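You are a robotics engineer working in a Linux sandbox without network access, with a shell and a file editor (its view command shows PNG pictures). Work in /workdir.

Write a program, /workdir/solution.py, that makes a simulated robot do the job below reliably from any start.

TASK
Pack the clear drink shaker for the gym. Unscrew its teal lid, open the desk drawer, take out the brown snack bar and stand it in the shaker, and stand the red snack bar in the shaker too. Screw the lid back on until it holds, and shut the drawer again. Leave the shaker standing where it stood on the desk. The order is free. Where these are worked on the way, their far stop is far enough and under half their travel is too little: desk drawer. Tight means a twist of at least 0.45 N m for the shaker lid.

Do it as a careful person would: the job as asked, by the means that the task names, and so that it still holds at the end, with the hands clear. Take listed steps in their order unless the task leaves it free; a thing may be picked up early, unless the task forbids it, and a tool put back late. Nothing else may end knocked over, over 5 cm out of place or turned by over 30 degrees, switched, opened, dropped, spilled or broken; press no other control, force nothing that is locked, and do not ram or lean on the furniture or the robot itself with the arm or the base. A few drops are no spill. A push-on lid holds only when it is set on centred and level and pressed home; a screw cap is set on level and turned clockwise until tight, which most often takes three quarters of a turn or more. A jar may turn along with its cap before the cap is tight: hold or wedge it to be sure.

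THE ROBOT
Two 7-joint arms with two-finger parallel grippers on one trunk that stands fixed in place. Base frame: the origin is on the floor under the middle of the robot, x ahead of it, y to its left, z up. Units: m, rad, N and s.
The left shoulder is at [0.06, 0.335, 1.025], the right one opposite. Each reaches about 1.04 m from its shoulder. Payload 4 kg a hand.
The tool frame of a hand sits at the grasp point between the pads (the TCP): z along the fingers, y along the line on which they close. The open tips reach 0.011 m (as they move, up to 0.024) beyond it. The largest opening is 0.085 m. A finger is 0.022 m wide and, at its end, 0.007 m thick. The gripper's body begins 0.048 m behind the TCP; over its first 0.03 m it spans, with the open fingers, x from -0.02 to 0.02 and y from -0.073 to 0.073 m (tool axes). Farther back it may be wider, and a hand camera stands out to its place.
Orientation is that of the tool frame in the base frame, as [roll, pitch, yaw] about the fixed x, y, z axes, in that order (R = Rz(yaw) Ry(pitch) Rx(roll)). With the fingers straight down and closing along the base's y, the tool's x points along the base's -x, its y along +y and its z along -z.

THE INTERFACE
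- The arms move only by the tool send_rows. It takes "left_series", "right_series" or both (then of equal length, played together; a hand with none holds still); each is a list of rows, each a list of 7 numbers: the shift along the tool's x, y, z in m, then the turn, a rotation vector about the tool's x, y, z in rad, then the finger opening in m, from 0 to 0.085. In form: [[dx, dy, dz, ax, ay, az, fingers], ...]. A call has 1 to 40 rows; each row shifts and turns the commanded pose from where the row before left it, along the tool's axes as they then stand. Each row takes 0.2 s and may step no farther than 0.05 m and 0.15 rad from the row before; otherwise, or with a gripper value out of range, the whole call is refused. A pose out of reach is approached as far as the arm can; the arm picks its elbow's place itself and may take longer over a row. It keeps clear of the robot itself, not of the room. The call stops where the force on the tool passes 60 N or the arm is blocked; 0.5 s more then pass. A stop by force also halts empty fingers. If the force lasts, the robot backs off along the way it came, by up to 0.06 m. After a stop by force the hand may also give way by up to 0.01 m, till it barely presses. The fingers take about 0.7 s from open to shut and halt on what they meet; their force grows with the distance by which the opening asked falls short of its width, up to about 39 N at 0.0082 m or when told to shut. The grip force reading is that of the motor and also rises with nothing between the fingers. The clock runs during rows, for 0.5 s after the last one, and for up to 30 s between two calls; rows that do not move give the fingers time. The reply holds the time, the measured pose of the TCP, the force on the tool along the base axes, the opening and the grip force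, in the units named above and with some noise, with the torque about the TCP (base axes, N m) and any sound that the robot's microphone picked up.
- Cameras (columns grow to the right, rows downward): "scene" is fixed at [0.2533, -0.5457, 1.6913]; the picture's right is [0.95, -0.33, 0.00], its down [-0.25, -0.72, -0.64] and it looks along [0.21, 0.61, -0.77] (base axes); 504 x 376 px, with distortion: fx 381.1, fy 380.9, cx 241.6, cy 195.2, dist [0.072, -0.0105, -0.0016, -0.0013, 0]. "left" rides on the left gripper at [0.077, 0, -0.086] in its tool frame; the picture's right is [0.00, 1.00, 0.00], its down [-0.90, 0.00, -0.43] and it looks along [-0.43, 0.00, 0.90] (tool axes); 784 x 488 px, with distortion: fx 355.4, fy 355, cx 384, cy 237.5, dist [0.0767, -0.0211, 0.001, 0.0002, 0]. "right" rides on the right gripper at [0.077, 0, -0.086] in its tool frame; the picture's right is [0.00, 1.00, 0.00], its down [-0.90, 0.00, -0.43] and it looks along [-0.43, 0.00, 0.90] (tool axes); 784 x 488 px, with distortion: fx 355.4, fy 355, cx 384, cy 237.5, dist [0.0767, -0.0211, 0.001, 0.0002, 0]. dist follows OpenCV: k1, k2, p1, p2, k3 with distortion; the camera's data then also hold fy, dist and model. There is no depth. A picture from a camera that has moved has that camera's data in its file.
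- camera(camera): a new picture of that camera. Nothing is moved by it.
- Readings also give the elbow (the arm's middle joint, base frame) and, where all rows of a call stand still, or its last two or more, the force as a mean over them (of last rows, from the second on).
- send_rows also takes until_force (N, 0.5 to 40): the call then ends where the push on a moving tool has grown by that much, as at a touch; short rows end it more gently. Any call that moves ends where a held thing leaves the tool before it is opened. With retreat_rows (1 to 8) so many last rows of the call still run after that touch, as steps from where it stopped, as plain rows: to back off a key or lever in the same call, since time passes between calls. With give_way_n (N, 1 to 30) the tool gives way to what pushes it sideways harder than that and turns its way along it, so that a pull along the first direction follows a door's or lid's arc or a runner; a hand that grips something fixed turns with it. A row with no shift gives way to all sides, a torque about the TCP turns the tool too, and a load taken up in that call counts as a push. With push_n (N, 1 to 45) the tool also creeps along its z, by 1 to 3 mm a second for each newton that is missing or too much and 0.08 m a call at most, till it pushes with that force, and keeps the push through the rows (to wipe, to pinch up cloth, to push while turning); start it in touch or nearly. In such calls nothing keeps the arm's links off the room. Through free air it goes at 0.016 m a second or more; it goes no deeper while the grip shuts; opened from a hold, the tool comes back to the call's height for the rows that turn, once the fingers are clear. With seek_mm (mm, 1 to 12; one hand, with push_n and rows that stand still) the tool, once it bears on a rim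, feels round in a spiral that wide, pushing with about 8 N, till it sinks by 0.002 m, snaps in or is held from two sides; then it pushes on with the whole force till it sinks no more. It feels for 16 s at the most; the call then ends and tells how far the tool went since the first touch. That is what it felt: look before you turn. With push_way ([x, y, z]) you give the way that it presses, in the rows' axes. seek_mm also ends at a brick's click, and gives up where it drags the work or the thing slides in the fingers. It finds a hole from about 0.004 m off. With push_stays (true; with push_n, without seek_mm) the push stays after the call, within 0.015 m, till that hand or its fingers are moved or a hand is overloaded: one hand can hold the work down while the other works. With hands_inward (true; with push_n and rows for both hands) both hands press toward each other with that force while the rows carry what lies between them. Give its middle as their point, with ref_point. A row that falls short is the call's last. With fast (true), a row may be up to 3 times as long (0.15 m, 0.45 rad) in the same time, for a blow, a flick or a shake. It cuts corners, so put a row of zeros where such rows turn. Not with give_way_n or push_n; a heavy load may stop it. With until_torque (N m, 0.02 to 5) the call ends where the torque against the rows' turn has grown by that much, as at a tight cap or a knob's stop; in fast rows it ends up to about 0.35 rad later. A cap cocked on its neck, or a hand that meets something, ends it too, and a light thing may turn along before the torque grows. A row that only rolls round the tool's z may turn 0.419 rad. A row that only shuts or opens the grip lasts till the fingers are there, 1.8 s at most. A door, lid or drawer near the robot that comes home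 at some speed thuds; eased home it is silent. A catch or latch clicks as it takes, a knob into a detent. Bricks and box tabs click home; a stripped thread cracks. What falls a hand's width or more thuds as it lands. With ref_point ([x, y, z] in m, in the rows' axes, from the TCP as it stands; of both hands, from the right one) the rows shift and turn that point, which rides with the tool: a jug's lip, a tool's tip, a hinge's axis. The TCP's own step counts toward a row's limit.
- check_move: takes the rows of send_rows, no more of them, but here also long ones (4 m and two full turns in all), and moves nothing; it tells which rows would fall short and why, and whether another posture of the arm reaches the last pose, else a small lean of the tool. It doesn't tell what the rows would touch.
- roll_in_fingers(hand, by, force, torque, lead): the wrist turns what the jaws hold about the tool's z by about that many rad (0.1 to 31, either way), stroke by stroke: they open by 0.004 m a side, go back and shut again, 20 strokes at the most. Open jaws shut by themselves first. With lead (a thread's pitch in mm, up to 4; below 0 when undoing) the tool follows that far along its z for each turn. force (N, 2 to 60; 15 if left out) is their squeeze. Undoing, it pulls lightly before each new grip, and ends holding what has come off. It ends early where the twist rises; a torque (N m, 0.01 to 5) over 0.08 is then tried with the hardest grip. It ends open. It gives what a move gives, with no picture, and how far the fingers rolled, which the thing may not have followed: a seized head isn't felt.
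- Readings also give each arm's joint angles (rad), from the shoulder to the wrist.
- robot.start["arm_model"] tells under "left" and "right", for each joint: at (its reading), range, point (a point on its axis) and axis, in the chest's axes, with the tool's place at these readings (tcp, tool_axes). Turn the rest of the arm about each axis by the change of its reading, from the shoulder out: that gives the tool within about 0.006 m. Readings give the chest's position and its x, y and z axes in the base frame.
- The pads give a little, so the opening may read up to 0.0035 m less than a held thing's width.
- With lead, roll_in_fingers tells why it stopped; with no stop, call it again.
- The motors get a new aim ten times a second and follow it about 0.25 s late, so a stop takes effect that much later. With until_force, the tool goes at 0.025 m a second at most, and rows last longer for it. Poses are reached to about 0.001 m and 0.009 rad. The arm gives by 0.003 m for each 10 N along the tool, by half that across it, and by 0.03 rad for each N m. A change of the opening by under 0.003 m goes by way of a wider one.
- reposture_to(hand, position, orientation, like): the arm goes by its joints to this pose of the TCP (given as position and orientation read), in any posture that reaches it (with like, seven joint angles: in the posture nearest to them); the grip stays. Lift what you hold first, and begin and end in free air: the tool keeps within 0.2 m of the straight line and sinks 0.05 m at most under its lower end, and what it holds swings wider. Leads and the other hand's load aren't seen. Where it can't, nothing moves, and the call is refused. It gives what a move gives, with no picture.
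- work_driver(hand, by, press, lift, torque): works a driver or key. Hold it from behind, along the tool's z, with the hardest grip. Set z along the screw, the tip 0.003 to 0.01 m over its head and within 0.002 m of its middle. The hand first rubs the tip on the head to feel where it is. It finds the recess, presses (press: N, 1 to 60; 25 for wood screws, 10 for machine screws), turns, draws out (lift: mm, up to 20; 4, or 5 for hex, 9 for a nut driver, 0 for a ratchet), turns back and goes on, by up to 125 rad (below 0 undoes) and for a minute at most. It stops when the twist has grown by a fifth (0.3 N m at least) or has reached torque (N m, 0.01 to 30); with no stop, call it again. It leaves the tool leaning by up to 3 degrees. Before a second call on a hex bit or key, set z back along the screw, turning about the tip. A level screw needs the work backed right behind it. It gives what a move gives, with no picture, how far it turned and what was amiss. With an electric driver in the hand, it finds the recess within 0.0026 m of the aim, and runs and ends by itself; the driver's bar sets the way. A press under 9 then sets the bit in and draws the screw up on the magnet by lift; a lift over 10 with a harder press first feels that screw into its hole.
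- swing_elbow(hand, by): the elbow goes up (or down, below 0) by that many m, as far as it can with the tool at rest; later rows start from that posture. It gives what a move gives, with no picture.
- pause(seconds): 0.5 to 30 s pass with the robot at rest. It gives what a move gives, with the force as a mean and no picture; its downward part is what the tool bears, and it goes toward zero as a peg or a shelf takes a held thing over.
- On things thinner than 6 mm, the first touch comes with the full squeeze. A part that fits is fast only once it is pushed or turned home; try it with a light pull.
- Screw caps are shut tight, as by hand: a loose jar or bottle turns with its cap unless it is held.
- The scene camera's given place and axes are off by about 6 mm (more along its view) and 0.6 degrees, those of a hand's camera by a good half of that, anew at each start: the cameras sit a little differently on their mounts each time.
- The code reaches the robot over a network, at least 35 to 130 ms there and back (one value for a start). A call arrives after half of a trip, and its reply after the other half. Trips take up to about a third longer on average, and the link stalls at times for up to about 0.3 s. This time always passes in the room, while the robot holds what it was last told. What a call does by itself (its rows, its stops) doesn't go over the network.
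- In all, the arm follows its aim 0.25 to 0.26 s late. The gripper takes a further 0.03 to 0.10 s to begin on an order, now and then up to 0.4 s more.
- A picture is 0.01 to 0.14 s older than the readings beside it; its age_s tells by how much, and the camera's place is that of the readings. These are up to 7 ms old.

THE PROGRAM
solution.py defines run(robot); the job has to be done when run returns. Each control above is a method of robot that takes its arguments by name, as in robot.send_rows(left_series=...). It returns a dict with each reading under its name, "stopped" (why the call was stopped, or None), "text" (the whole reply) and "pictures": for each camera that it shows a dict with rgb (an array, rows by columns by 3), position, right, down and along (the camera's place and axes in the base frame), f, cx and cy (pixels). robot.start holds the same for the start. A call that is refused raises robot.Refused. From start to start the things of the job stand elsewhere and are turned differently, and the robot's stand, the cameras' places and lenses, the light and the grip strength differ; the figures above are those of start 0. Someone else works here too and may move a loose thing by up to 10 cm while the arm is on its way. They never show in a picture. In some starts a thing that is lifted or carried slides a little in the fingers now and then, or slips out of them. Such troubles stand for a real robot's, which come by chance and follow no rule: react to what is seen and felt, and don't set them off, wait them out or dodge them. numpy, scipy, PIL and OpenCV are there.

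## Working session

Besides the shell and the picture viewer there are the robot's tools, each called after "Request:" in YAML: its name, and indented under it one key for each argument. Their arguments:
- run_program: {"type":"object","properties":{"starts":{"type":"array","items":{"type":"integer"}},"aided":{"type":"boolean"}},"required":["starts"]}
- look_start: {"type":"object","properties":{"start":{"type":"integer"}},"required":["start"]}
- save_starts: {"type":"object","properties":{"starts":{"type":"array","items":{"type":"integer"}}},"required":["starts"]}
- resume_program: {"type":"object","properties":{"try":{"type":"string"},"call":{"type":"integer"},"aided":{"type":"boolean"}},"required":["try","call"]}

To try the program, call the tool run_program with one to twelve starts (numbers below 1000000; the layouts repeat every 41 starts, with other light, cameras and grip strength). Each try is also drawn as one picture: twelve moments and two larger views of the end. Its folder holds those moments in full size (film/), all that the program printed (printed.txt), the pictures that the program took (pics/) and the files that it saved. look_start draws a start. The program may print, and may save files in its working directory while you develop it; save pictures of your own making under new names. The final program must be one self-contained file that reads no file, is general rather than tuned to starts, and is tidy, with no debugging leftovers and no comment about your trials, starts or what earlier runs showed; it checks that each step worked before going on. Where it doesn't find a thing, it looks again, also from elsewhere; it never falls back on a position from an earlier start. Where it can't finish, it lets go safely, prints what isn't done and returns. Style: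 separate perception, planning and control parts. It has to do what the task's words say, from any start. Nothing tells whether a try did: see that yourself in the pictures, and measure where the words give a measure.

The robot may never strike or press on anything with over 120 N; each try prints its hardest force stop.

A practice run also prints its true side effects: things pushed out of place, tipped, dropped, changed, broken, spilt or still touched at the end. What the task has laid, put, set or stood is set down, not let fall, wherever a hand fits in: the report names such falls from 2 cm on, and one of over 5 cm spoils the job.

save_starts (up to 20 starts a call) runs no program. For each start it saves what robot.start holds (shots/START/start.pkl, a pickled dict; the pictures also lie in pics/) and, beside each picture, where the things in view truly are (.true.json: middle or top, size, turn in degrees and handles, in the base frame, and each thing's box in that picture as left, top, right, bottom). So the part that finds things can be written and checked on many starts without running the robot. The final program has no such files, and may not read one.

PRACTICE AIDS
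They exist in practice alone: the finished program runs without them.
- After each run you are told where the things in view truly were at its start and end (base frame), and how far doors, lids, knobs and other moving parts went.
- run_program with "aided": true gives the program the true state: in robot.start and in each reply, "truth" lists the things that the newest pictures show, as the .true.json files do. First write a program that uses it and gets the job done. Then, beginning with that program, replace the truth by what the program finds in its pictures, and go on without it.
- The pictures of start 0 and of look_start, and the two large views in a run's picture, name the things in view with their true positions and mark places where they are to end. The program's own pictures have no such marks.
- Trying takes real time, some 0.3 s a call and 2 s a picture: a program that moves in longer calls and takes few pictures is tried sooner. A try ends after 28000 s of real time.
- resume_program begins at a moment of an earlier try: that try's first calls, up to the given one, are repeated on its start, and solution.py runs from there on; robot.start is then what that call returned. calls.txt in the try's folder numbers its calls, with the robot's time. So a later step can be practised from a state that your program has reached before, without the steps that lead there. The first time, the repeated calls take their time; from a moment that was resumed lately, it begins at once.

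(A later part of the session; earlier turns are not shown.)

View /workdir/pics/m.png

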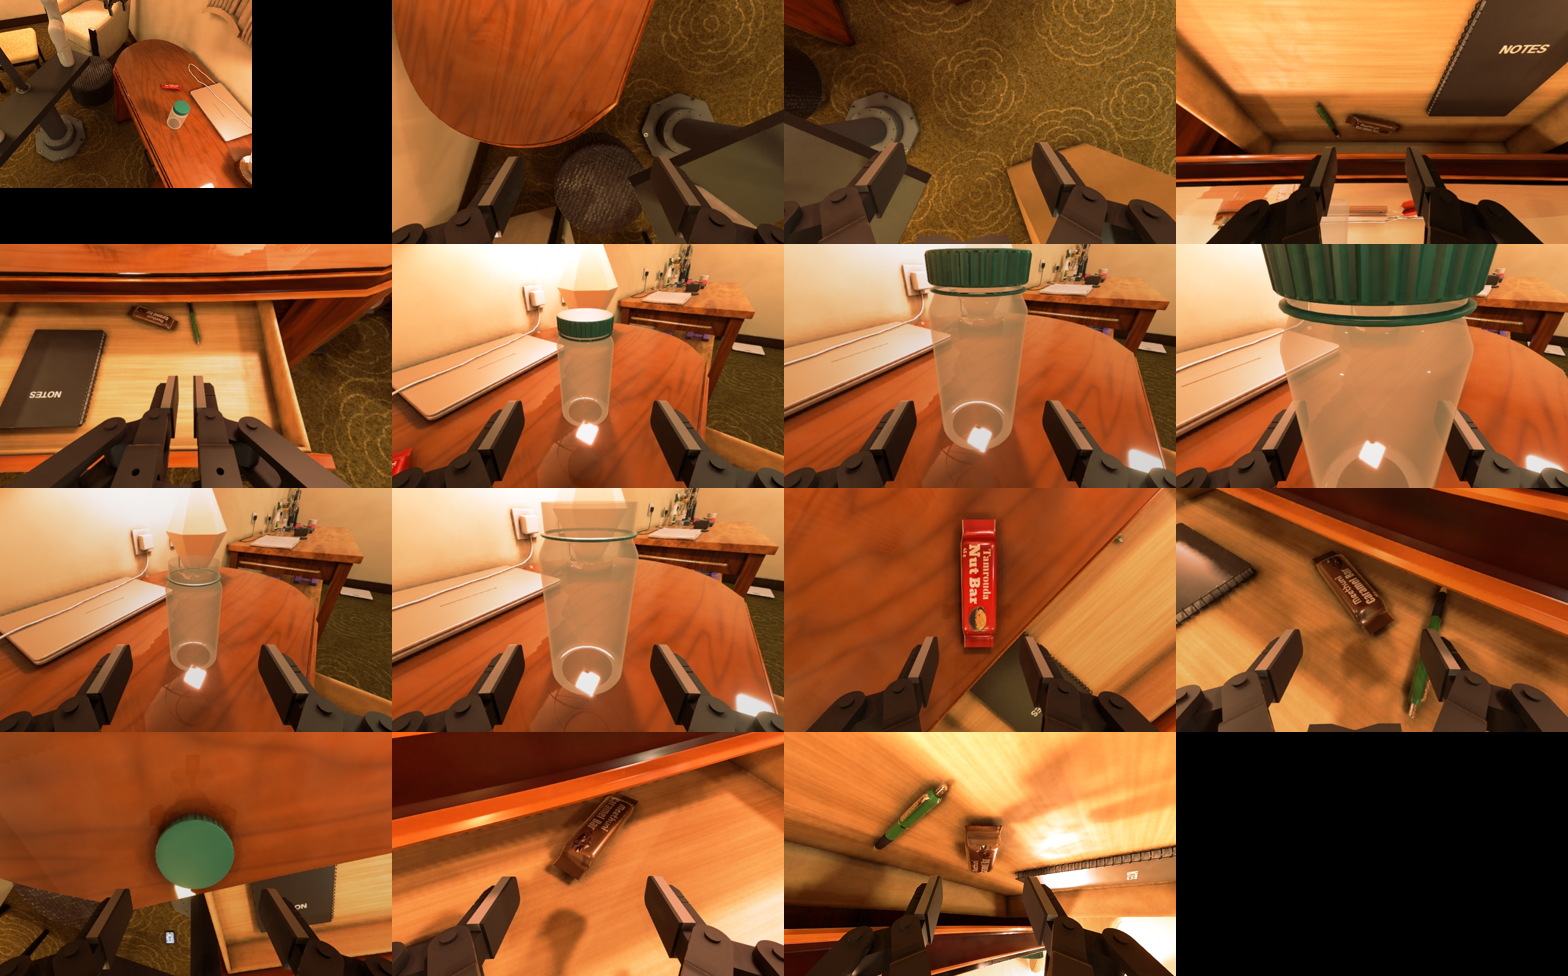

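```bash
cd /workdir && wc -l src/*.py dev/*.py && cat src/a_head.py && cat build
```

```text
   132 src/a_head.py
   393 src/c_plan.py
   135 src/d_ctrl.py
   700 src/e_job.py
    89 dev/base.py
  1360 dev/core.py
    94 dev/dbg.py
    80 dev/dry.py
    18 dev/e1.py
     7 dev/e2.py
    39 dev/e3.py
    20 dev/e4.py
    19 dev/e5.py
    80 dev/hook.py
     8 dev/mont.py
    23 dev/stub.py
     9 dev/t1.py
    19 dev/t2.py
    22 dev/t3.py
    22 dev/wire.py
     6 dev/x1.py
    12 dev/x2.py
     6 dev/x3.py
  3293 total
"""Pack two snack bars into a screw-top shaker with a two-armed robot.

Parts: geometry helpers, perception (pictures to places), planning (places to
arm postures and paths), control (paths to robot calls) and the job itself.
"""
import itertools

import cv2
import numpy as np
from scipy.optimize import least_squares
from scipy.spatial.transform import Rotation

HANDS = ("left", "right")
UP = np.array([0.0, 0.0, 1.0])
deg = np.radians

# The gripper (m).
WIDE = 0.085
CAMERA_PLACE, CAMERA_PITCH = (0.077, 0.0, -0.086), -0.445
PLATE = ((-0.12, -0.462, 0.69), (0.165, 0.462, 0.745))

# The things of the job (m).
SHAKER_RADIUS = 0.041
SHAKER_RIM = 0.168
LID_RADIUS = 0.0378
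LID_HEIGHT = 0.020
LID_TOP = 0.171
RING_RADIUS, RING_HEIGHT = 0.0385, 0.143
BAR_LENGTH, BAR_WIDTH, BAR_THICK = 0.125, 0.034, 0.021
BAR_FIN = 0.018

# The desk, in its own frame: origin on the floor under the middle of the shut
# drawer, x into the desk, y to the left (m).
DESK_TOP = 0.780
DESK_EDGE = -0.148
DESK_LIP = (-0.174, 0.728)
HANDLE = np.array([-0.179, -0.244, 0.660])
DRAWER_TRAVEL = 0.30
DRAWER_FLOOR = 0.646
DRAWER_RIM = 0.726
DRAWER_HALF = 0.30
DRAWER_FRONT = -0.157
DRAWER_WALL = 0.025
LAMP = np.array([0.25, -0.51])


class Trouble(Exception):
    """A step could not be done."""


# ================================================================ geometry

def unit(v):
    v = np.asarray(v, float)
    return v / np.linalg.norm(v, axis=-1, keepdims=True)


def turn(vector):
    return Rotation.from_rotvec(vector).as_matrix()


def turn_of(matrix):
    return Rotation.from_matrix(matrix).as_rotvec()


def pose(position=(0, 0, 0), axes=None):
    frame = np.eye(4)
    frame[:3, 3] = position
    if axes is not None:
        frame[:3, :3] = axes
    return frame


def spin(x=0.0, y=0.0, z=0.0):
    return pose(axes=turn([x, y, z]))


def inverse(frame):
    return np.linalg.inv(frame)


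def carry(frame, points):
    """Points given in a frame, in that frame's parent."""
    return np.asarray(points, float) @ frame[:3, :3].T + frame[:3, 3]


def shifted(frame, by):
    """The frame moved along the base axes."""
    return pose(frame[:3, 3] + by, frame[:3, :3])


def backed(frame, distance):
    """A tool pose drawn back along the fingers."""
    return frame @ pose([0, 0, -distance])


def heading(vector):
    return float(np.arctan2(vector[1], vector[0]))


def level(angle):
    return np.array([np.cos(angle), np.sin(angle), 0.0])


def wrap(angle, period=2 * np.pi):
    return (angle + period / 2) % period - period / 2


def aim(azimuth, tilt, roll=0.0):
    """Tool axes with the fingers tilted from straight down toward an azimuth; at roll 0 the camera is on top."""
    z = np.sin(tilt) * level(azimuth) - np.cos(tilt) * UP
    y = level(azimuth - np.pi / 2)
    return np.column_stack([np.cross(y, z), y, z]) @ turn([0, 0, roll])


def gap(a, b):
    """Distance and angle between two frames."""
    return np.linalg.norm(a[:3, 3] - b[:3, 3]), np.linalg.norm(turn_of(a[:3, :3].T @ b[:3, :3]))


def blend(a, b, share):
    """The frames that lie a share of the way from a to b; also for stacks of frames."""
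    swing = turn_of(np.swapaxes(a[..., :3, :3], -1, -2) @ b[..., :3, :3])
    out = a + share * (b - a)
    out[..., :3, :3] = a[..., :3, :3] @ turn(share * swing)
    return out


def ring(radius, z=0.0, count=48):
    angle = np.linspace(0, 2 * np.pi, count, endpoint=False)
    return np.column_stack([radius * np.cos(angle), radius * np.sin(angle), np.full(count, z)])

#!/bin/bash
# build [stub] [extra files] : development build of solution.py
cd /workdir
if [ "$1" = final ]; then cat src/a_head.py src/b_see.py src/c_plan.py src/d_ctrl.py src/e_job.py > solution.py; exit; fi
cat src/a_head.py $(ls src/b_see.py 2>/dev/null) src/c_plan.py src/d_ctrl.py src/e_job.py > dev/core.py
cat dev/core.py dev/hook.py $(for f in "$@"; do echo dev/$f.py; done) > solution.py
python -m py_compile solution.py
```

```bash
cd /workdir && cat src/c_plan.py
```

```text
# ================================================================ planning

class Chain:
    """Kinematics of one arm, for many postures at once."""

    def __init__(self, model, chest):
        self.limits = np.array(model["range"])
        self.zero = np.array(model["at"])
        self.points = np.array(model["point"]) + chest
        self.axes = unit(model["axis"])
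        self.cross = np.array([np.cross(np.eye(3), axis) for axis in self.axes])
        self.tool = pose(np.array(model["tcp"]) + chest, turn(turn_of(np.array(model["tool_axes"]).T)))
        tool, points, axes = (a[0] for a in self.frames(np.zeros((1, 7))))
        self.signs = np.sign(axes[np.arange(7), [2, 1, 2, 1, 2, 1, 2]])
        self.upright = tool[:3, :3]
        self.shoulder = np.array([*points[0, :2], points[1, 2]])
        self.upper, self.fore, self.hand = np.diff([*points[[1, 3, 5], 2], tool[2, 3]])

    def frames(self, q):
        """Tool frames, joint points and joint axes."""
        n = len(q)
        rot, shift = np.tile(np.eye(3), (n, 1, 1)), np.zeros((n, 3))
        points, axes = np.empty((n, 7, 3)), np.empty((n, 7, 3))
        for i, k in enumerate(self.cross):
            points[:, i] = rot @ self.points[i] + shift
            axes[:, i] = rot @ self.axes[i]
            angle = (q[:, i] - self.zero[i])[:, None, None]
            rot = rot @ (np.eye(3) + np.sin(angle) * k + (1 - np.cos(angle)) * (k @ k))
            shift = points[:, i] - rot @ self.points[i]
        tool = np.tile(np.eye(4), (n, 1, 1))
        tool[:, :3, :3], tool[:, :3, 3] = rot, shift
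        return tool @ self.tool, points, axes

    def track(self, goals, q, rounds=3):
        """The nearest postures that reach the goals, and which of them do."""
        for i in range(rounds + 1):
            tool, points, axes = self.frames(q)
            twist = np.cross(tool[:, :3, :3], goals[:, :3, :3], axis=1).sum(2) / 2
            error = np.hstack([goals[:, :3, 3] - tool[:, :3, 3], 0.3 * twist])
            if i == rounds:
                return q, np.linalg.norm(error, axis=1) < 0.002
            rows = np.concatenate([np.cross(axes, tool[:, None, :3, 3] - points), 0.3 * axes], axis=2)
            normal = np.swapaxes(rows, 1, 2) @ rows + 1e-4 * np.eye(6)
            step = (rows @ np.linalg.solve(normal, error[..., None]))[..., 0]
            step /= np.maximum(1.0, np.abs(step).max(1, keepdims=True) / 0.3)
            q = np.clip(q + step, self.limits[:, 0], self.limits[:, 1])

    def postures(self, goals, swivels=(0.0, 0.5, -0.5, 1.0, -1.0)):
        """Postures with the elbow on the upper side for each goal, and the goal's index for each posture."""
        line = goals[:, :3, 3] - self.hand * goals[:, :3, 2] - self.shoulder
        span = np.linalg.norm(line, axis=1)
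        index = np.flatnonzero((span < self.upper + self.fore - 0.004) & (span > 0.25))
        if not len(index):
            return np.empty((0, 7)), index
        swivel = np.tile(swivels, len(index))[:, None]
        index = np.repeat(index, len(swivels))
        line, span = line[index], span[index, None]
        along = line / span
        side = unit(np.cross(UP, along) + 1e-9)
        out = np.cos(swivel) * np.cross(along, side) + np.sin(swivel) * side
        part = (span ** 2 + self.upper ** 2 - self.fore ** 2) / (2 * span)
        elbow = part * along + np.sqrt(self.upper ** 2 - part ** 2) * out
        a, b = unit(elbow), unit(line - elbow)
        hinge = unit(np.cross(a, b))
        inner = np.stack([np.cross(hinge, a), hinge, a], axis=2)
        outer = np.stack([np.cross(hinge, b), hinge, b], axis=1) @ goals[index, :3, :3] @ self.upright.T
        bend = np.arccos((a * b).sum(1))
        q = np.vstack([np.column_stack([self._zyz(inner, s), bend, self._zyz(outer, t)])
                       for s in (1, -1) for t in (1, -1)]) * self.signs
        index = np.tile(index, 4)
        keep = (self.slack(q) > 0.05).all(1)
        q, reached = self.track(goals[index[keep]], q[keep], 4)
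        return q[reached], index[keep][reached]

    @staticmethod
    def _zyz(m, sign):
        return np.column_stack([np.arctan2(sign * m[:, 1, 2], sign * m[:, 0, 2]),
                                sign * np.arccos(np.clip(m[:, 2, 2], -1, 1)),
                                np.arctan2(sign * m[:, 2, 1], -sign * m[:, 2, 0])])

    def slack(self, q):
        return np.minimum(q - self.limits[:, 0], self.limits[:, 1] - q)

    def strain(self, q):
        """Grows near the joints' ends and near a straight elbow or wrist."""
        near_end = np.clip(1 - self.slack(q) / [0.6, 0.4, 0.6, 0.5, 0.6, 0.4, 0.6], 0, None)
        return 3 * (near_end ** 2).sum(1) + 0.6 * np.clip(1 - np.abs(q[:, 5]) / 0.35, 0, None)


# Balls (x, y, z, radius) that cover the hand, in the tool frame.
HAND_BALLS = np.array([
    [0, 0, -0.075, 0.036], [0, 0.048, -0.065, 0.026], [0, -0.048, -0.065, 0.026], [0, 0, -0.115, 0.042],
    [0, 0, -0.16, 0.046], [0, 0, -0.21, 0.046], [0, 0, -0.26, 0.046], [0, 0, -0.31, 0.055],
    [0.083, 0, -0.102, 0.028], [0.062, 0.022, -0.17, 0.034], [0.062, -0.022, -0.17, 0.034], [-0.05, 0, -0.11, 0.022]])


def finger_balls(opening):
    return np.array([[0, side * (opening / 2 + out), z, radius] for side in (1, -1)
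                     for out, z, radius in ((0.003, 0.004, 0.010), (0.012, -0.028, 0.016))])


def shaker_balls():
    return np.array([[0, 0, z, SHAKER_RADIUS] for z in (0.035, 0.068, 0.102, 0.135)])


def lid_balls():
    return np.column_stack([ring(0.027, 0.0, 6), np.full(6, 0.012)])


def bar_balls():
    return np.array([[x, 0, 0, 0.015] for x in np.linspace(-0.048, 0.048, 5)])


def placed(frame, balls):
    return np.column_stack([carry(frame, balls[:, :3]), balls[:, 3]])


def arm_balls(chain, q, extra):
    """Centres (postures by balls by 3) and radii of the balls that cover an arm with its fingers and load."""
    tool, points, _ = chain.frames(q)
    own = np.vstack([HAND_BALLS, extra])
    centres = [np.einsum("nij,kj->nki", tool[:, :3, :3], own[:, :3]) + tool[:, None, :3, 3]]
    for first, second, shares in ((1, 3, (0.42, 0.56, 0.7, 0.85, 1.0)), (3, 5, (0.2, 0.4, 0.6, 0.8))):
        centres.append(np.stack([points[:, first] + s * (points[:, second] - points[:, first]) for s in shares], 1))
    return np.concatenate(centres, 1), np.concatenate([own[:, 3], np.full(9, 0.052)])


def box_distance(points, low, high):
    beyond = np.maximum(np.subtract(low, points), np.subtract(points, high))
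    return np.linalg.norm(np.maximum(beyond, 0), axis=-1) + np.minimum(beyond.max(-1), 0)


def post_distance(points, middle, radius, bottom, top):
    radial = np.linalg.norm(points[..., :2] - middle, axis=-1)
    return box_distance(np.stack([radial, points[..., 2]], -1), (-9, bottom), (radius, top))


class Room:
    """What the arms keep clear of: the robot's stand, the desk with all on it, and the drawer."""

    def __init__(self):
        self.desk = None
        self.pulled = 0.0
        self.things = {}

    def distance(self, points, ignore=()):
        found = [box_distance(points, *PLATE),
                 post_distance(points, (-0.05, 0), 0.04, 0, 2.0), post_distance(points, (0, 0), 0.1, 0, 0.7),
                 post_distance(points, (0.06, 0.33), 0.055, 0.7, 1.07), post_distance(points, (0.06, -0.33), 0.055, 0.7, 1.07),
                 points[..., 0] + 0.22, 0.92 - np.abs(points[..., 1])]
        if self.desk is None:
            found.append(points[..., 2] - 1.0)
        else:
            p = carry(inverse(self.desk), points)
            front = DRAWER_FRONT - (0.0 if "drawer" in ignore else self.pulled)
            outer = DRAWER_HALF + DRAWER_WALL
            case = np.minimum(box_distance(p, (DRAWER_FRONT, -0.6, 0), (0.45, 0.5, 0.75)),
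                              box_distance(p, (front, -outer, 0.62), (0, outer, DRAWER_RIM)))
            hollow = box_distance(p, (front + DRAWER_WALL, -DRAWER_HALF, DRAWER_FLOOR), (0.1, DRAWER_HALF, 2))
            found += [np.maximum(case, -hollow),
                      box_distance(p, (DESK_EDGE - 0.004, -0.73, DESK_LIP[1]), (0.45, 0.62, DESK_TOP)),
                      box_distance(p, (DESK_LIP[0], -0.73, DESK_LIP[1]), (0.45, 0.62, 0.745)),
                      box_distance(p, (0.21, -0.34, 0.75), (0.45, 0.05, 0.81)), 0.40 - p[..., 0],
                      post_distance(p, LAMP, 0.13, 0.75, 1.2), post_distance(p, LAMP, 0.24, 1.17, 1.55)]
        for name, balls in self.things.items():
            if name not in ignore:
                found.append(ball_distance(points, balls))
        return np.min(found, axis=0)


def ball_distance(points, balls):
    square = (points ** 2).sum(-1)[..., None] + (balls[:, :3] ** 2).sum(-1) - 2 * points @ balls[:, :3].T
    return (np.sqrt(np.maximum(square, 0)) - balls[:, 3]).min(-1)


class Planner:
    """Finds postures and paths for one arm in the room."""

    def __init__(self, chain, room):
        self.chain, self.room = chain, room
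        self.random = np.random.default_rng(0)

    def clearance(self, q, extra, other=None, ignore=()):
        centres, radii = arm_balls(self.chain, q, extra)
        distance = self.room.distance(centres, ignore)
        if other is not None:
            distance = np.minimum(distance, ball_distance(centres, other))
        return (distance - radii).min(1)

    def follow(self, routes, q, extra, other=None, ignore=(), margin=0.004):
        """Cost (infinite where it fails) and end posture of following straight legs through each route's poses."""
        q, worst = q.copy(), np.zeros(len(q))
        alive = np.arange(len(q))
        for leg in range(max(1, routes.shape[1] - 1)):
            a, b = routes[:, leg], routes[:, min(leg + 1, routes.shape[1] - 1)]
            if not len(alive):
                break
            length = np.linalg.norm((b - a)[alive, :3, 3], axis=1).max()
            angle = np.linalg.norm(turn_of(np.swapaxes(a[alive, :3, :3], 1, 2) @ b[alive, :3, :3]), axis=1).max()
            count = int(np.ceil(max(length / 0.035, angle / 0.2)))
            for share in np.linspace(0, 1, count + 1)[min(leg, 1):]:
                if not len(alive):
                    break
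                q[alive], reached = self.chain.track(blend(a[alive], b[alive], share), q[alive])
                free = self.clearance(q[alive], extra, other, ignore)
                cost = self.chain.strain(q[alive]) + 1.5 * np.clip(1 - free / 0.04, 0, None) ** 2
                worst[alive] = np.maximum(worst[alive], cost)
                alive = alive[reached & (free > margin) & (self.chain.slack(q[alive]) > 0.08).all(1)]
        cost = np.full(len(q), np.inf)
        cost[alive] = worst[alive]
        return cost, q

    def rank(self, routes, prices, near, extra, other=None, ignore=(), margin=0.004):
        """For each route the cost, first posture and last posture of the best way to follow it."""
        routes = np.asarray(routes)
        q, index = self.chain.postures(routes[:, 0])
        best = np.full(len(routes), np.inf)
        first, last = np.zeros((len(routes), 7)), np.zeros((len(routes), 7))
        if len(q):
            cost, end = self.follow(routes[index], q, extra, other, ignore, margin)
            _, points, _ = self.chain.frames(q)
            cost += np.asarray(prices)[index] + 0.05 * np.abs(q - near).sum(1) + 1.5 * (1.45 - points[:, 3, 2])
            for k in np.argsort(-cost):
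                best[index[k]], first[index[k]], last[index[k]] = cost[k], q[k], end[k]
        return best, first, last

    def transit(self, start, goal, extra, other, ignore=()):
        """Postures to pass through, by joint moves, from start to goal; None where no clear way is found."""
        ends = np.array([start, goal])
        end_tips = self.chain.frames(ends)[0][:, :3, 3]
        end_room = self.clearance(ends, extra, other, ignore)

        def clear(a, b):
            """Which joint moves keep their distance; near the two ends less distance will do."""
            share = np.linspace(0, 1, 2 + int(np.abs(b - a).max() / 0.07))[1:, None]
            q = (a[:, None] * (1 - share) + b[:, None] * share).reshape(-1, 7)
            tips = self.chain.frames(q)[0][:, :3, 3]
            away = np.linalg.norm(tips[:, None] - end_tips, axis=2)
            wanted = np.minimum(0.04, (end_room - 0.003 + 0.15 * away).min(1))
            good = self.clearance(q, extra, other, ignore) > wanted
            good &= tips[:, 2] > min(end_tips[:, 2].min(), 0.9) - 0.02
            return good.reshape(len(a), -1).all(1)

        def nearest(nodes, q):
            return np.linalg.norm(q[:, None] - nodes, axis=2).argmin(1)

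        if clear(ends[:1], ends[1:])[0]:
            return [goal]
        trees = [[[start]], [[goal]]]
        for attempt in range(50):
            grown, far = trees[attempt % 2], trees[1 - attempt % 2]
            nodes, far_nodes = (np.array([way[-1] for way in tree]) for tree in (grown, far))
            wish = start + self.random.random((40, 1)) * (goal - start)
            wish += (0.35 + 0.02 * attempt) * self.random.standard_normal((40, 7))
            wish = np.clip(wish, self.chain.limits[:, 0] + 0.15, self.chain.limits[:, 1] - 0.15)
            parent = nearest(nodes, wish)
            step = wish - nodes[parent]
            new = nodes[parent] + unit(step) * self.random.uniform(0.2, 0.8, (40, 1))
            good = clear(nodes[parent], new) & (self.chain.slack(new) > 0.1).all(1)
            if not good.any():
                continue
            ways = [grown[p] + [q] for p, q in zip(parent[good], new[good])]
            grown += ways
            partner = nearest(far_nodes, new[good])
            joined = [way + far[p][::-1] for way, p, ok in zip(ways, partner, clear(new[good], far_nodes[partner])) if ok]
            if joined:
                way = np.array(min(joined, key=lambda w: np.linalg.norm(np.diff(w, axis=0), axis=1).sum()))
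                way, kept = way[::-1] if attempt % 2 else way, []
                while len(way) > 1:
                    direct = clear(np.tile(way[0], (len(way) - 1, 1)), way[1:])
                    way = way[1 + np.flatnonzero(direct).max(initial=0):]
                    kept.append(way[0])
                return kept
        return None


def tip_reach(opening):
    """How far the fingertips stand beyond the TCP."""
    return 0.024 - 0.013 * (opening / WIDE) ** 2.2


def drawer_reach(desk):
    """How far the drawer can come out before its front nears the robot's plate."""
    outer = DRAWER_HALF + DRAWER_WALL
    for pulled in np.arange(0.0, DRAWER_TRAVEL + 0.001, 0.002):
        front = [(DRAWER_FRONT - pulled, y, 0.72) for y in np.linspace(-outer, outer, 80)]
        front += [HANDLE + (-pulled - 0.006, y, 0.04) for y in (-0.055, 0.055)]
        if box_distance(carry(desk, front), *PLATE).min() < 0.008:
            return pulled
    return DRAWER_TRAVEL


def handle_routes(desk, pulled, goal):
    """Ways to take the drawer by its handle and slide it, with their prices."""
    routes, prices = [], []
    for tilt, lean, roll in itertools.product(deg([52, 60, 70, 80]), deg([0, 15, -15, 30, -30]), deg([90, -90])):
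        grip = desk @ pose(HANDLE - [pulled, 0, 0], aim(0, tilt, roll)) @ spin(y=lean) @ pose([0, 0, -0.015])
        end = shifted(grip, (pulled - goal) * desk[:3, 0])
        routes.append([backed(grip, 0.05), grip, end, backed(end, 0.025)])
        prices.append(abs(lean) + abs(tilt - deg(70)))
    return routes, prices


def panel_routes(desk, pulled, goal):
    """Ways to take the drawer by the top of its front panel and slide it, with their prices."""
    routes, prices = [], []
    for side, lean, roll in itertools.product((-0.22, -0.1, 0.05, 0.2), deg([0, 25, -25, 45, -45]), deg([90, -90])):
        place = [DRAWER_FRONT + DRAWER_WALL / 2 - pulled, side, DRAWER_RIM]
        grip = desk @ pose(place, aim(0, 0, roll)) @ spin(y=lean)
        end = shifted(grip, (pulled - goal) * desk[:3, 0])
        routes.append([shifted(grip, 0.06 * UP), grip, end, shifted(end, 0.06 * UP)])
        prices.append(abs(lean))
    return routes, prices


def viewpoints(target, azimuths, slopes, distances):
    """Tool poses from which the hand's camera looks down at a point."""
    camera = inverse(pose(CAMERA_PLACE) @ spin(y=CAMERA_PITCH))
    return [[backed(pose(target, aim(azimuth, np.pi / 2 - slope, roll)), distance) @ camera]
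            for azimuth, slope, distance, roll in itertools.product(azimuths, slopes, distances, (0, np.pi))]


def over_desk(desk, point):
    """How far a point lies outside the desk's front edge."""
    return max(0.0, DESK_EDGE + 0.05 - carry(inverse(desk), point)[0])


def shaker_grip(shaker, azimuth):
    return pose(shaker[:3, 3] + 0.075 * UP, aim(azimuth, deg(87))) @ pose([0, 0, -0.001])


def work_poses(side, tips):
    """Tool poses at which the hand on one side can hold the shaker for the other, its mouth tipped toward that one."""
    return [pose([x, y, 0.90], aim(-side * azimuth, deg(87))) @ spin(z=side * tip)
            for x, y, azimuth, tip in itertools.product((0.5, 0.58, 0.66, 0.74), (-0.14, 0, 0.14, 0.28),
                                                        deg([15, 40, 65]), tips)]


def lid_grip(lid, azimuth, tilt=0.0, roll=0.0):
    """A grip across the lid, whose frame is at the middle of its lower edge."""
    axes = aim(azimuth, tilt, roll)
    height = 0.005 + tip_reach(2 * LID_RADIUS) * np.cos(tilt) + 0.011 * np.sin(tilt)
    return lid @ pose([0, 0, height] - 0.004 * np.sin(tilt) * level(azimuth), axes)


def bar_grip(bar, surface, tilt, along, roll, skew):
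    """A grip across the width of a lying bar, whose x points to the end that stays free."""
    axes = aim(heading(bar[:3, 0]) + skew, tilt, roll)
    place = carry(bar, [along, 0, 0]) - 0.014 * axes[:, 2]
    place[2] = surface + 0.003 + tip_reach(BAR_WIDTH) * np.cos(tilt) + 0.011 * abs(np.sin(tilt))
    return pose(place, axes)


def bar_grips(bar, surface, skews):
    """Grips across a lying bar: for each the bar's frame, the tool's pose and a price."""
    return [(bar @ spin(z=end), bar_grip(bar @ spin(z=end), surface, tilt, along, roll, skew),
             0.4 * abs(tilt) + 10 * abs(along + 0.026) + 3 * abs(skew))
            for end, tilt, along, roll, skew in itertools.product(
                (0, np.pi), deg([-15, 0, 15, 30, 42, 52, 60, 67]), (-0.012, -0.024, -0.034), (0, np.pi), deg(skews))]


def drag_routes(bar, surface, way):
    """Ways to set the shut fingertips on a bar and draw it along, with their prices."""
    routes, prices = [], []
    for along, slant, tilt, roll, length, swing in itertools.product(
            (-0.036, 0.0, 0.036), deg([0, 25, -25, 50, -50]), deg([30, 45, 55, 62, 68]), (0, np.pi), (0.03, 0.06), (0,)):
        axes = aim(heading(-way) + slant, tilt, roll)
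        tip = tip_reach(0) * axes[:, 2] - 0.011 * np.sign(axes[2, 0]) * axes[:, 0]
        touch = pose([*carry(bar, [along, 0, 0])[:2], surface + BAR_THICK] - tip, axes)
        above, end = shifted(touch, 0.006 * UP), shifted(touch, length * way)
        routes.append([backed(above, 0.1), above, touch, end, shifted(backed(end, 0.05), 0.005 * UP)])
        prices.append(0.3 * tilt + 0.3 * abs(slant) - 10 * length)
    return routes, prices


def fin_grip(overlap):
    """In a bar's frame: the tool pointing at its free end, closing on its thickness, the tips so far over it."""
    return pose([BAR_LENGTH / 2 + tip_reach(0) - overlap, 0, 0], np.array([[0, 0, -1], [1, 0, 0], [0, -1, 0]]))


def slide_in(shaker, height, flip):
    """Tool poses that bring a bar held by its fin into the tipped shaker, its foot so high over the axis."""
    axis = shaker[:3, 2]
    upper = unit(UP - axis[2] * axis)
    reach = BAR_LENGTH - BAR_FIN + tip_reach(0)
    route = []
    for depth, foot, hand in ((-0.025, height, height), (0.06, height, height), (reach + 0.011, height - 0.006, 0.0)):
        tip = carry(shaker, [0, 0, SHAKER_RIM - depth]) + foot * upper
        z = unit(-reach * axis + (foot - hand) * upper)
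        x = unit(np.cross(flip * upper, z))
        route.append(pose(tip - reach * z, np.column_stack([x, np.cross(z, x), z])))
    return route
```

```bash
cd /workdir && cat src/d_ctrl.py && cat dev/hook.py dev/stub.py
```

```text
# ================================================================ control

class Slipped(Trouble):
    """What a hand held has left it."""


class Arm:
    """One arm: its readings, what it holds, and the robot calls that move it."""

    def __init__(self, robot, hand, readings, room):
        self.robot, self.hand, self.readings, self.room = robot, hand, readings, room
        self.side = 1 if hand == "left" else -1
        self.chain = Chain(robot.start["arm_model"][hand], np.array(robot.start["chest position"]))
        self.planner = Planner(self.chain, room)
        self.other = None
        self.opening = WIDE
        self.command = self.tool
        self.thing, self.held, self.load, self.least = None, None, np.empty((0, 4)), 0.0

    def read(self, name):
        return np.array(self.readings[f"{self.hand}_{name}"], float)

    @property
    def tool(self):
        return pose(self.read("position"), Rotation.from_euler("xyz", self.read("orientation")).as_matrix())

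    @property
    def joints(self):
        return self.read("joint angles")

    @property
    def width(self):
        return float(self.read("width"))

    def extra(self):
        return np.vstack([finger_balls(self.width), self.load])

    def balls(self, posture=None, bare=False):
        """The balls that cover the arm; bare leaves out the fingers and what they hold."""
        q = self.joints if posture is None else posture
        centres, radii = arm_balls(self.chain, q[None], np.empty((0, 4)) if bare else self.extra())
        return np.column_stack([centres[0], radii])

    def hold(self, thing, frame, balls):
        """Note that the fingers hold a thing, which is at this frame."""
        self.thing, self.held = thing, inverse(self.tool) @ frame
        self.load, self.least = placed(self.held, balls), max(0.5 * self.width, self.width - 0.02)
        self.room.things.pop(thing, None)

    def forget(self):
        self.thing, self.held, self.load, self.least = None, None, np.empty((0, 4)), 0.0

    def call(self, name, **arguments):
        try:
            reply = getattr(self.robot, name)(**arguments)
        except self.robot.Refused as refusal:
            raise Trouble(f"{name} was refused: {refusal}") from refusal
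        self.readings.update(reply)
        for arm in (self, self.other):
            if arm.width < arm.least:
                thing, self.command = arm.thing, self.tool
                arm.forget()
                raise Slipped(f"the {thing} left the {arm.hand} hand")
        return reply

    def send(self, rows, **options):
        for i in range(0, len(rows), 40):
            reply = self.call("send_rows", **{f"{self.hand}_series": rows[i:i + 40]}, **options)
            if reply["stopped"]:
                break
        return reply

    def rows(self, route, step, angle):
        rows, here = [], self.command
        for goal in route:
            length, swing = gap(here, goal)
            count = max(1, int(np.ceil(max(length / step, swing / angle))))
            marks = [blend(here, goal, share) for share in np.linspace(0, 1, count + 1)]
            for a, b in zip(marks, marks[1:]):
                move = inverse(a) @ b
                rows.append([float(x) for x in (*move[:3, 3], *turn_of(move[:3, :3]), self.opening)])
            here = goal
        return rows

    def feel(self, *route, step=0.006, angle=0.1, **options):
        """Straight legs through the poses; tells whether something stopped the hand on the way."""
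        stopped = bool(self.send(self.rows(route, step, angle), **options)["stopped"])
        length, swing = gap(self.tool, route[-1])
        astray = stopped or "push_n" in options or length > 0.012 or swing > 0.06
        self.command = self.tool if astray else route[-1]
        return stopped

    def glide(self, *route, step=0.02, angle=0.1):
        """Straight legs through the poses, in free air."""
        self.feel(*route, step=step, angle=angle)
        length, swing = gap(self.tool, route[-1])
        if length > 0.015 or swing > 0.08:
            raise Trouble(f"the {self.hand} hand fell short of its goal")

    def fingers(self, opening):
        """Set the opening, which lets go of what is held, and tell the width reached."""
        if opening > 0:
            self.forget()
        self.opening = float(opening)
        self.send([[0.0] * 6 + [self.opening]] * 2)
        return self.width

    def can_follow(self, *route, ignore=(), margin=0.002):
        cost, _ = self.planner.follow(np.array([[self.tool, *route]]), self.joints[None], self.extra(),
                                      self.other.balls(bare=True), ignore, margin)
        return bool(np.isfinite(cost[0]))

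    def travel(self, posture):
        """Go to a posture by joint moves on a clear way."""
        if np.abs(posture - self.joints).max() < 0.03:
            return
        way = self.planner.transit(self.joints, posture, self.extra(), self.other.balls())
        if way is None:
            raise Trouble(f"no clear way for the {self.hand} arm")
        for goal in way:
            start = self.joints
            count = int(np.ceil(np.abs(goal - start).max() / 0.9))
            for share in np.linspace(0, 1, count + 1)[1:]:
                q = start + share * (goal - start)
                tool = self.chain.frames(q[None])[0][0]
                reply = self.call("reposture_to", hand=self.hand, position=tool[:3, 3].tolist(), like=q.tolist(),
                                  orientation=Rotation.from_matrix(tool[:3, :3]).as_euler("xyz").tolist())
                self.command = tool
                if reply["stopped"] or gap(self.tool, tool)[0] > 0.02:
                    self.command = self.tool
                    raise Trouble(f"the {self.hand} arm was stopped on its way")

    def picture(self, camera=None):
        return self.call("camera", camera=camera or self.hand)["pictures"][camera or self.hand]

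import pickle, time, builtins, sys, traceback
_log=open('log.txt','a')
def print(*a,**k): builtins.print(*a,file=_log,flush=True)
np.set_printoptions(precision=4, suppress=True, linewidth=200)
LAST={'truth':None,'n':0,'t':time.process_time()}
TNAME={'red bar':'snack bar','brown bar':'snack bar','shaker':'drink shaker','lid':'shaker lid'}
def where(n=2):
    names=[f.name for f in traceback.extract_stack()[:-n] if hasattr(Job,f.name) and f.name not in('run','attempt','view','__init__')]
    return '/'.join(names[-2:])
def mm(v): return '('+' '.join('%.1f'%(1000*x) for x in np.ravel(v))+')'
_call=Arm.call
def call(self,name,**k):
    LAST['n']+=1; dt=time.process_time()-LAST['t']
    if dt>6: print('   cpu %.0f s'%dt,where())
    real=getattr(self.robot,name)
    class R:
        Refused=self.robot.Refused
    def spy(**kk):
        r=real(**kk); LAST['truth']=r.get('truth'); LAST['reply']=r; return r
    rb=self.robot; self.robot=R; setattr(R,name,spy)
    try: r=_call(self,name,**k)
    except Trouble as t:
        if 'like' in k:
            q=self.joints+np.linspace(0,1,9)[:,None]*(np.array(k['like'])-self.joints); c,r=arm_balls(self.chain,q,np.empty((0,4))); tips=self.chain.frames(q)[0][:,:3,3]
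            print('   !! from',self.hand,self.joints.round(2),'to',np.round(k['like'],2),'other %.3f'%(ball_distance(c,self.other.balls(bare=True))-r).min(),'room %.3f'%(self.room.distance(c)-r).min(),'z',tips[[0,4,8],2].round(2),'xy',tips[8,:2].round(2))
        print(LAST['n'],'!!',where(),t,'|',(LAST['reply'].get('stopped') or '')[:150]); raise
    finally: self.robot=rb; LAST['t']=time.process_time()
    h=self.hand; snd=[x for x in r['text'].split('\n') if x.lower().startswith(('sound','heard','micro'))]
    rows=k.get(h+'_series'); still=rows and not np.any(np.array(rows)[:,:6])
    F=np.linalg.norm(self.read('force'))
    if r['stopped'] or snd or F>12 or (still and rows[0][6]==0) or VERBOSE and name!='camera' or 'until_torque' in k:
        print(LAST['n'],h[0],where(),mm(self.tool[:3,3]),'F',self.read('force'),'Mz %.2f'%(self.read('wrist_torque')@self.tool[:3,2]),'w %.1f'%(1000*self.width),(r['stopped'] or '').replace('stopped in row','row').replace('the force on the tool','F').replace(' hand)',')').split(' changed by')[0][:70],*snd)
    for a in (self,self.other):
        if a.thing and LAST['truth']:
            mid=(a.tool@a.held)@np.array([0,0,{'shaker':.084,'lid':.01}.get(a.thing,0),1])
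            c=[t for t in LAST['truth'] if t['name']==TNAME[a.thing]]
            if c:
                t=min(c,key=lambda t:np.linalg.norm(t['centre']-mid[:3])); e=a.tool[:3,:3].T@(t['centre']-mid[:3]); key=(a.hand,a.thing,a.held.tobytes())
                if np.linalg.norm(e)<.08 and (key not in LAST or np.linalg.norm(LAST[key]-e)>.0025):
                    print(LAST['n'],'  ','SLID' if key in LAST else 'held',a.hand[0],a.thing,mm(e),'tilt',t['tilt'],where(),'F',a.read('force'),a.other.read('force')); LAST[key]=e
    seen=LAST.setdefault('seen',{}); busy={TNAME[a.thing] for a in (self,self.other) if a.thing}
    if 'drink shaker' in busy: busy|={'shaker lid','snack bar'}
    for t in LAST['truth'] or []:
        nm=t['name']
        if nm=='snack bar':
            if abs(t['centre'][2]-.79)>.008: continue
        elif nm not in('drink shaker','shaker lid') or nm=='shaker lid' and t['centre'][2]>.82: continue
        if nm in busy: seen.pop(nm,None); continue
        if nm in seen and np.linalg.norm(np.subtract(t['centre'],seen[nm][0]))>.004: print(LAST['n'],'   MOVED',nm,mm(np.subtract(t['centre'],seen[nm][0])),'since',seen[nm][1],h[0],name,where(),'hand at %.2f'%np.linalg.norm(self.tool[:3,3]-t['centre']))
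        seen[nm]=(t['centre'],LAST['n'])
    for nm in busy: seen.pop(nm,None)
    return r
Arm.call=call
_picture=Arm.picture
def picture(self,camera=None):
    p=_picture(self,camera); f='v%03d_%s_%s'%(LAST['n'],camera or self.hand,where().replace('/','-'))
    cv2.imwrite(f+'.png',p['rgb'][:,:,::-1])
    j=LAST['job']
    pickle.dump(dict(picture={k:v for k,v in p.items() if k!='rgb'},truth=LAST['truth'],tool=self.tool,width=self.width,other=self.other.balls(),own=self.balls(),thing=self.thing,held=self.held,
        other_tool=self.other.tool,other_thing=self.other.thing,other_held=self.other.held,desk=j.room.desk,pulled=j.room.pulled,capped=j.capped,packed=list(j.packed)),open(f+'.pkl','wb'))
    return p
Arm.picture=picture
_attempt=Job.attempt
def attempt(self,step,*a):
    LAST['job']=self
    if step.__name__=='uncap':
        self.view_from(carry(self.room.desk,[-.15,-.05,DRAWER_FLOOR]),(28,34),(.33,.4)); Di=inverse(self.room.desk)
        print('DRAWER',round(self.room.pulled,3),[(t['name'],(carry(Di,t['centre'])[:2]+[self.room.pulled,0]).round(3).tolist(),round(t['yaw']-np.degrees(heading(self.room.desk[:3,0])))) for t in LAST['truth'] if t['centre'][2]<.7 and 'yaw' in t])
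    pass; print('==',step.__name__,*a,'call',LAST['n'],'t',self.arms[0].readings['clock'])
    ok=_attempt(self,step,*a)
    if not ok and STOP: raise SystemExit
    return ok
Job.attempt=attempt
VERBOSE=False; STOP=True
_run=run
def run(robot):
    try: _run(robot)
    except SystemExit: pass
    except Exception: print(traceback.format_exc())

class TView:
    def __init__(s,truth): s.truth=truth
def tget(views,name,pred=lambda t:True):
    for v in views:
        for t in v.truth or []:
            if t['name']==name and pred(t): return t
class TrueEyes:
    def __init__(s,pics): pass
    def view(s,name,picture,*a,**k): return TView(LAST['truth'])
    def desk(s,views):
        d=tget(views,'desk drawer'); return pose([*d['centre'][:2],0],turn([0,0,heading(-np.array(d['axis']))]))
    def shaker(s,views,room,capped,near=None):
        t=tget(views,'drink shaker'); return t and pose([*t['centre'][:2],.78])
    def lid(s,views,room,near=None):
        t=tget(views,'shaker lid'); return t and pose([*t['centre'][:2],.78])
    def bar(s,views,room,name,surface,near=None):
        t=tget(views,TNAME[name],lambda t:abs(t['centre'][2]-surface-.01)<.025 and t['size'][0]>.1)
        if t is None: return None
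        y=deg(t['yaw'])
        if near is not None: y=heading(near[:3,0])+wrap(y-heading(near[:3,0]),np.pi)
        return pose([*t['centre'][:2],surface+.0105],turn([0,0,y]))
Eyes=TrueEyes
```

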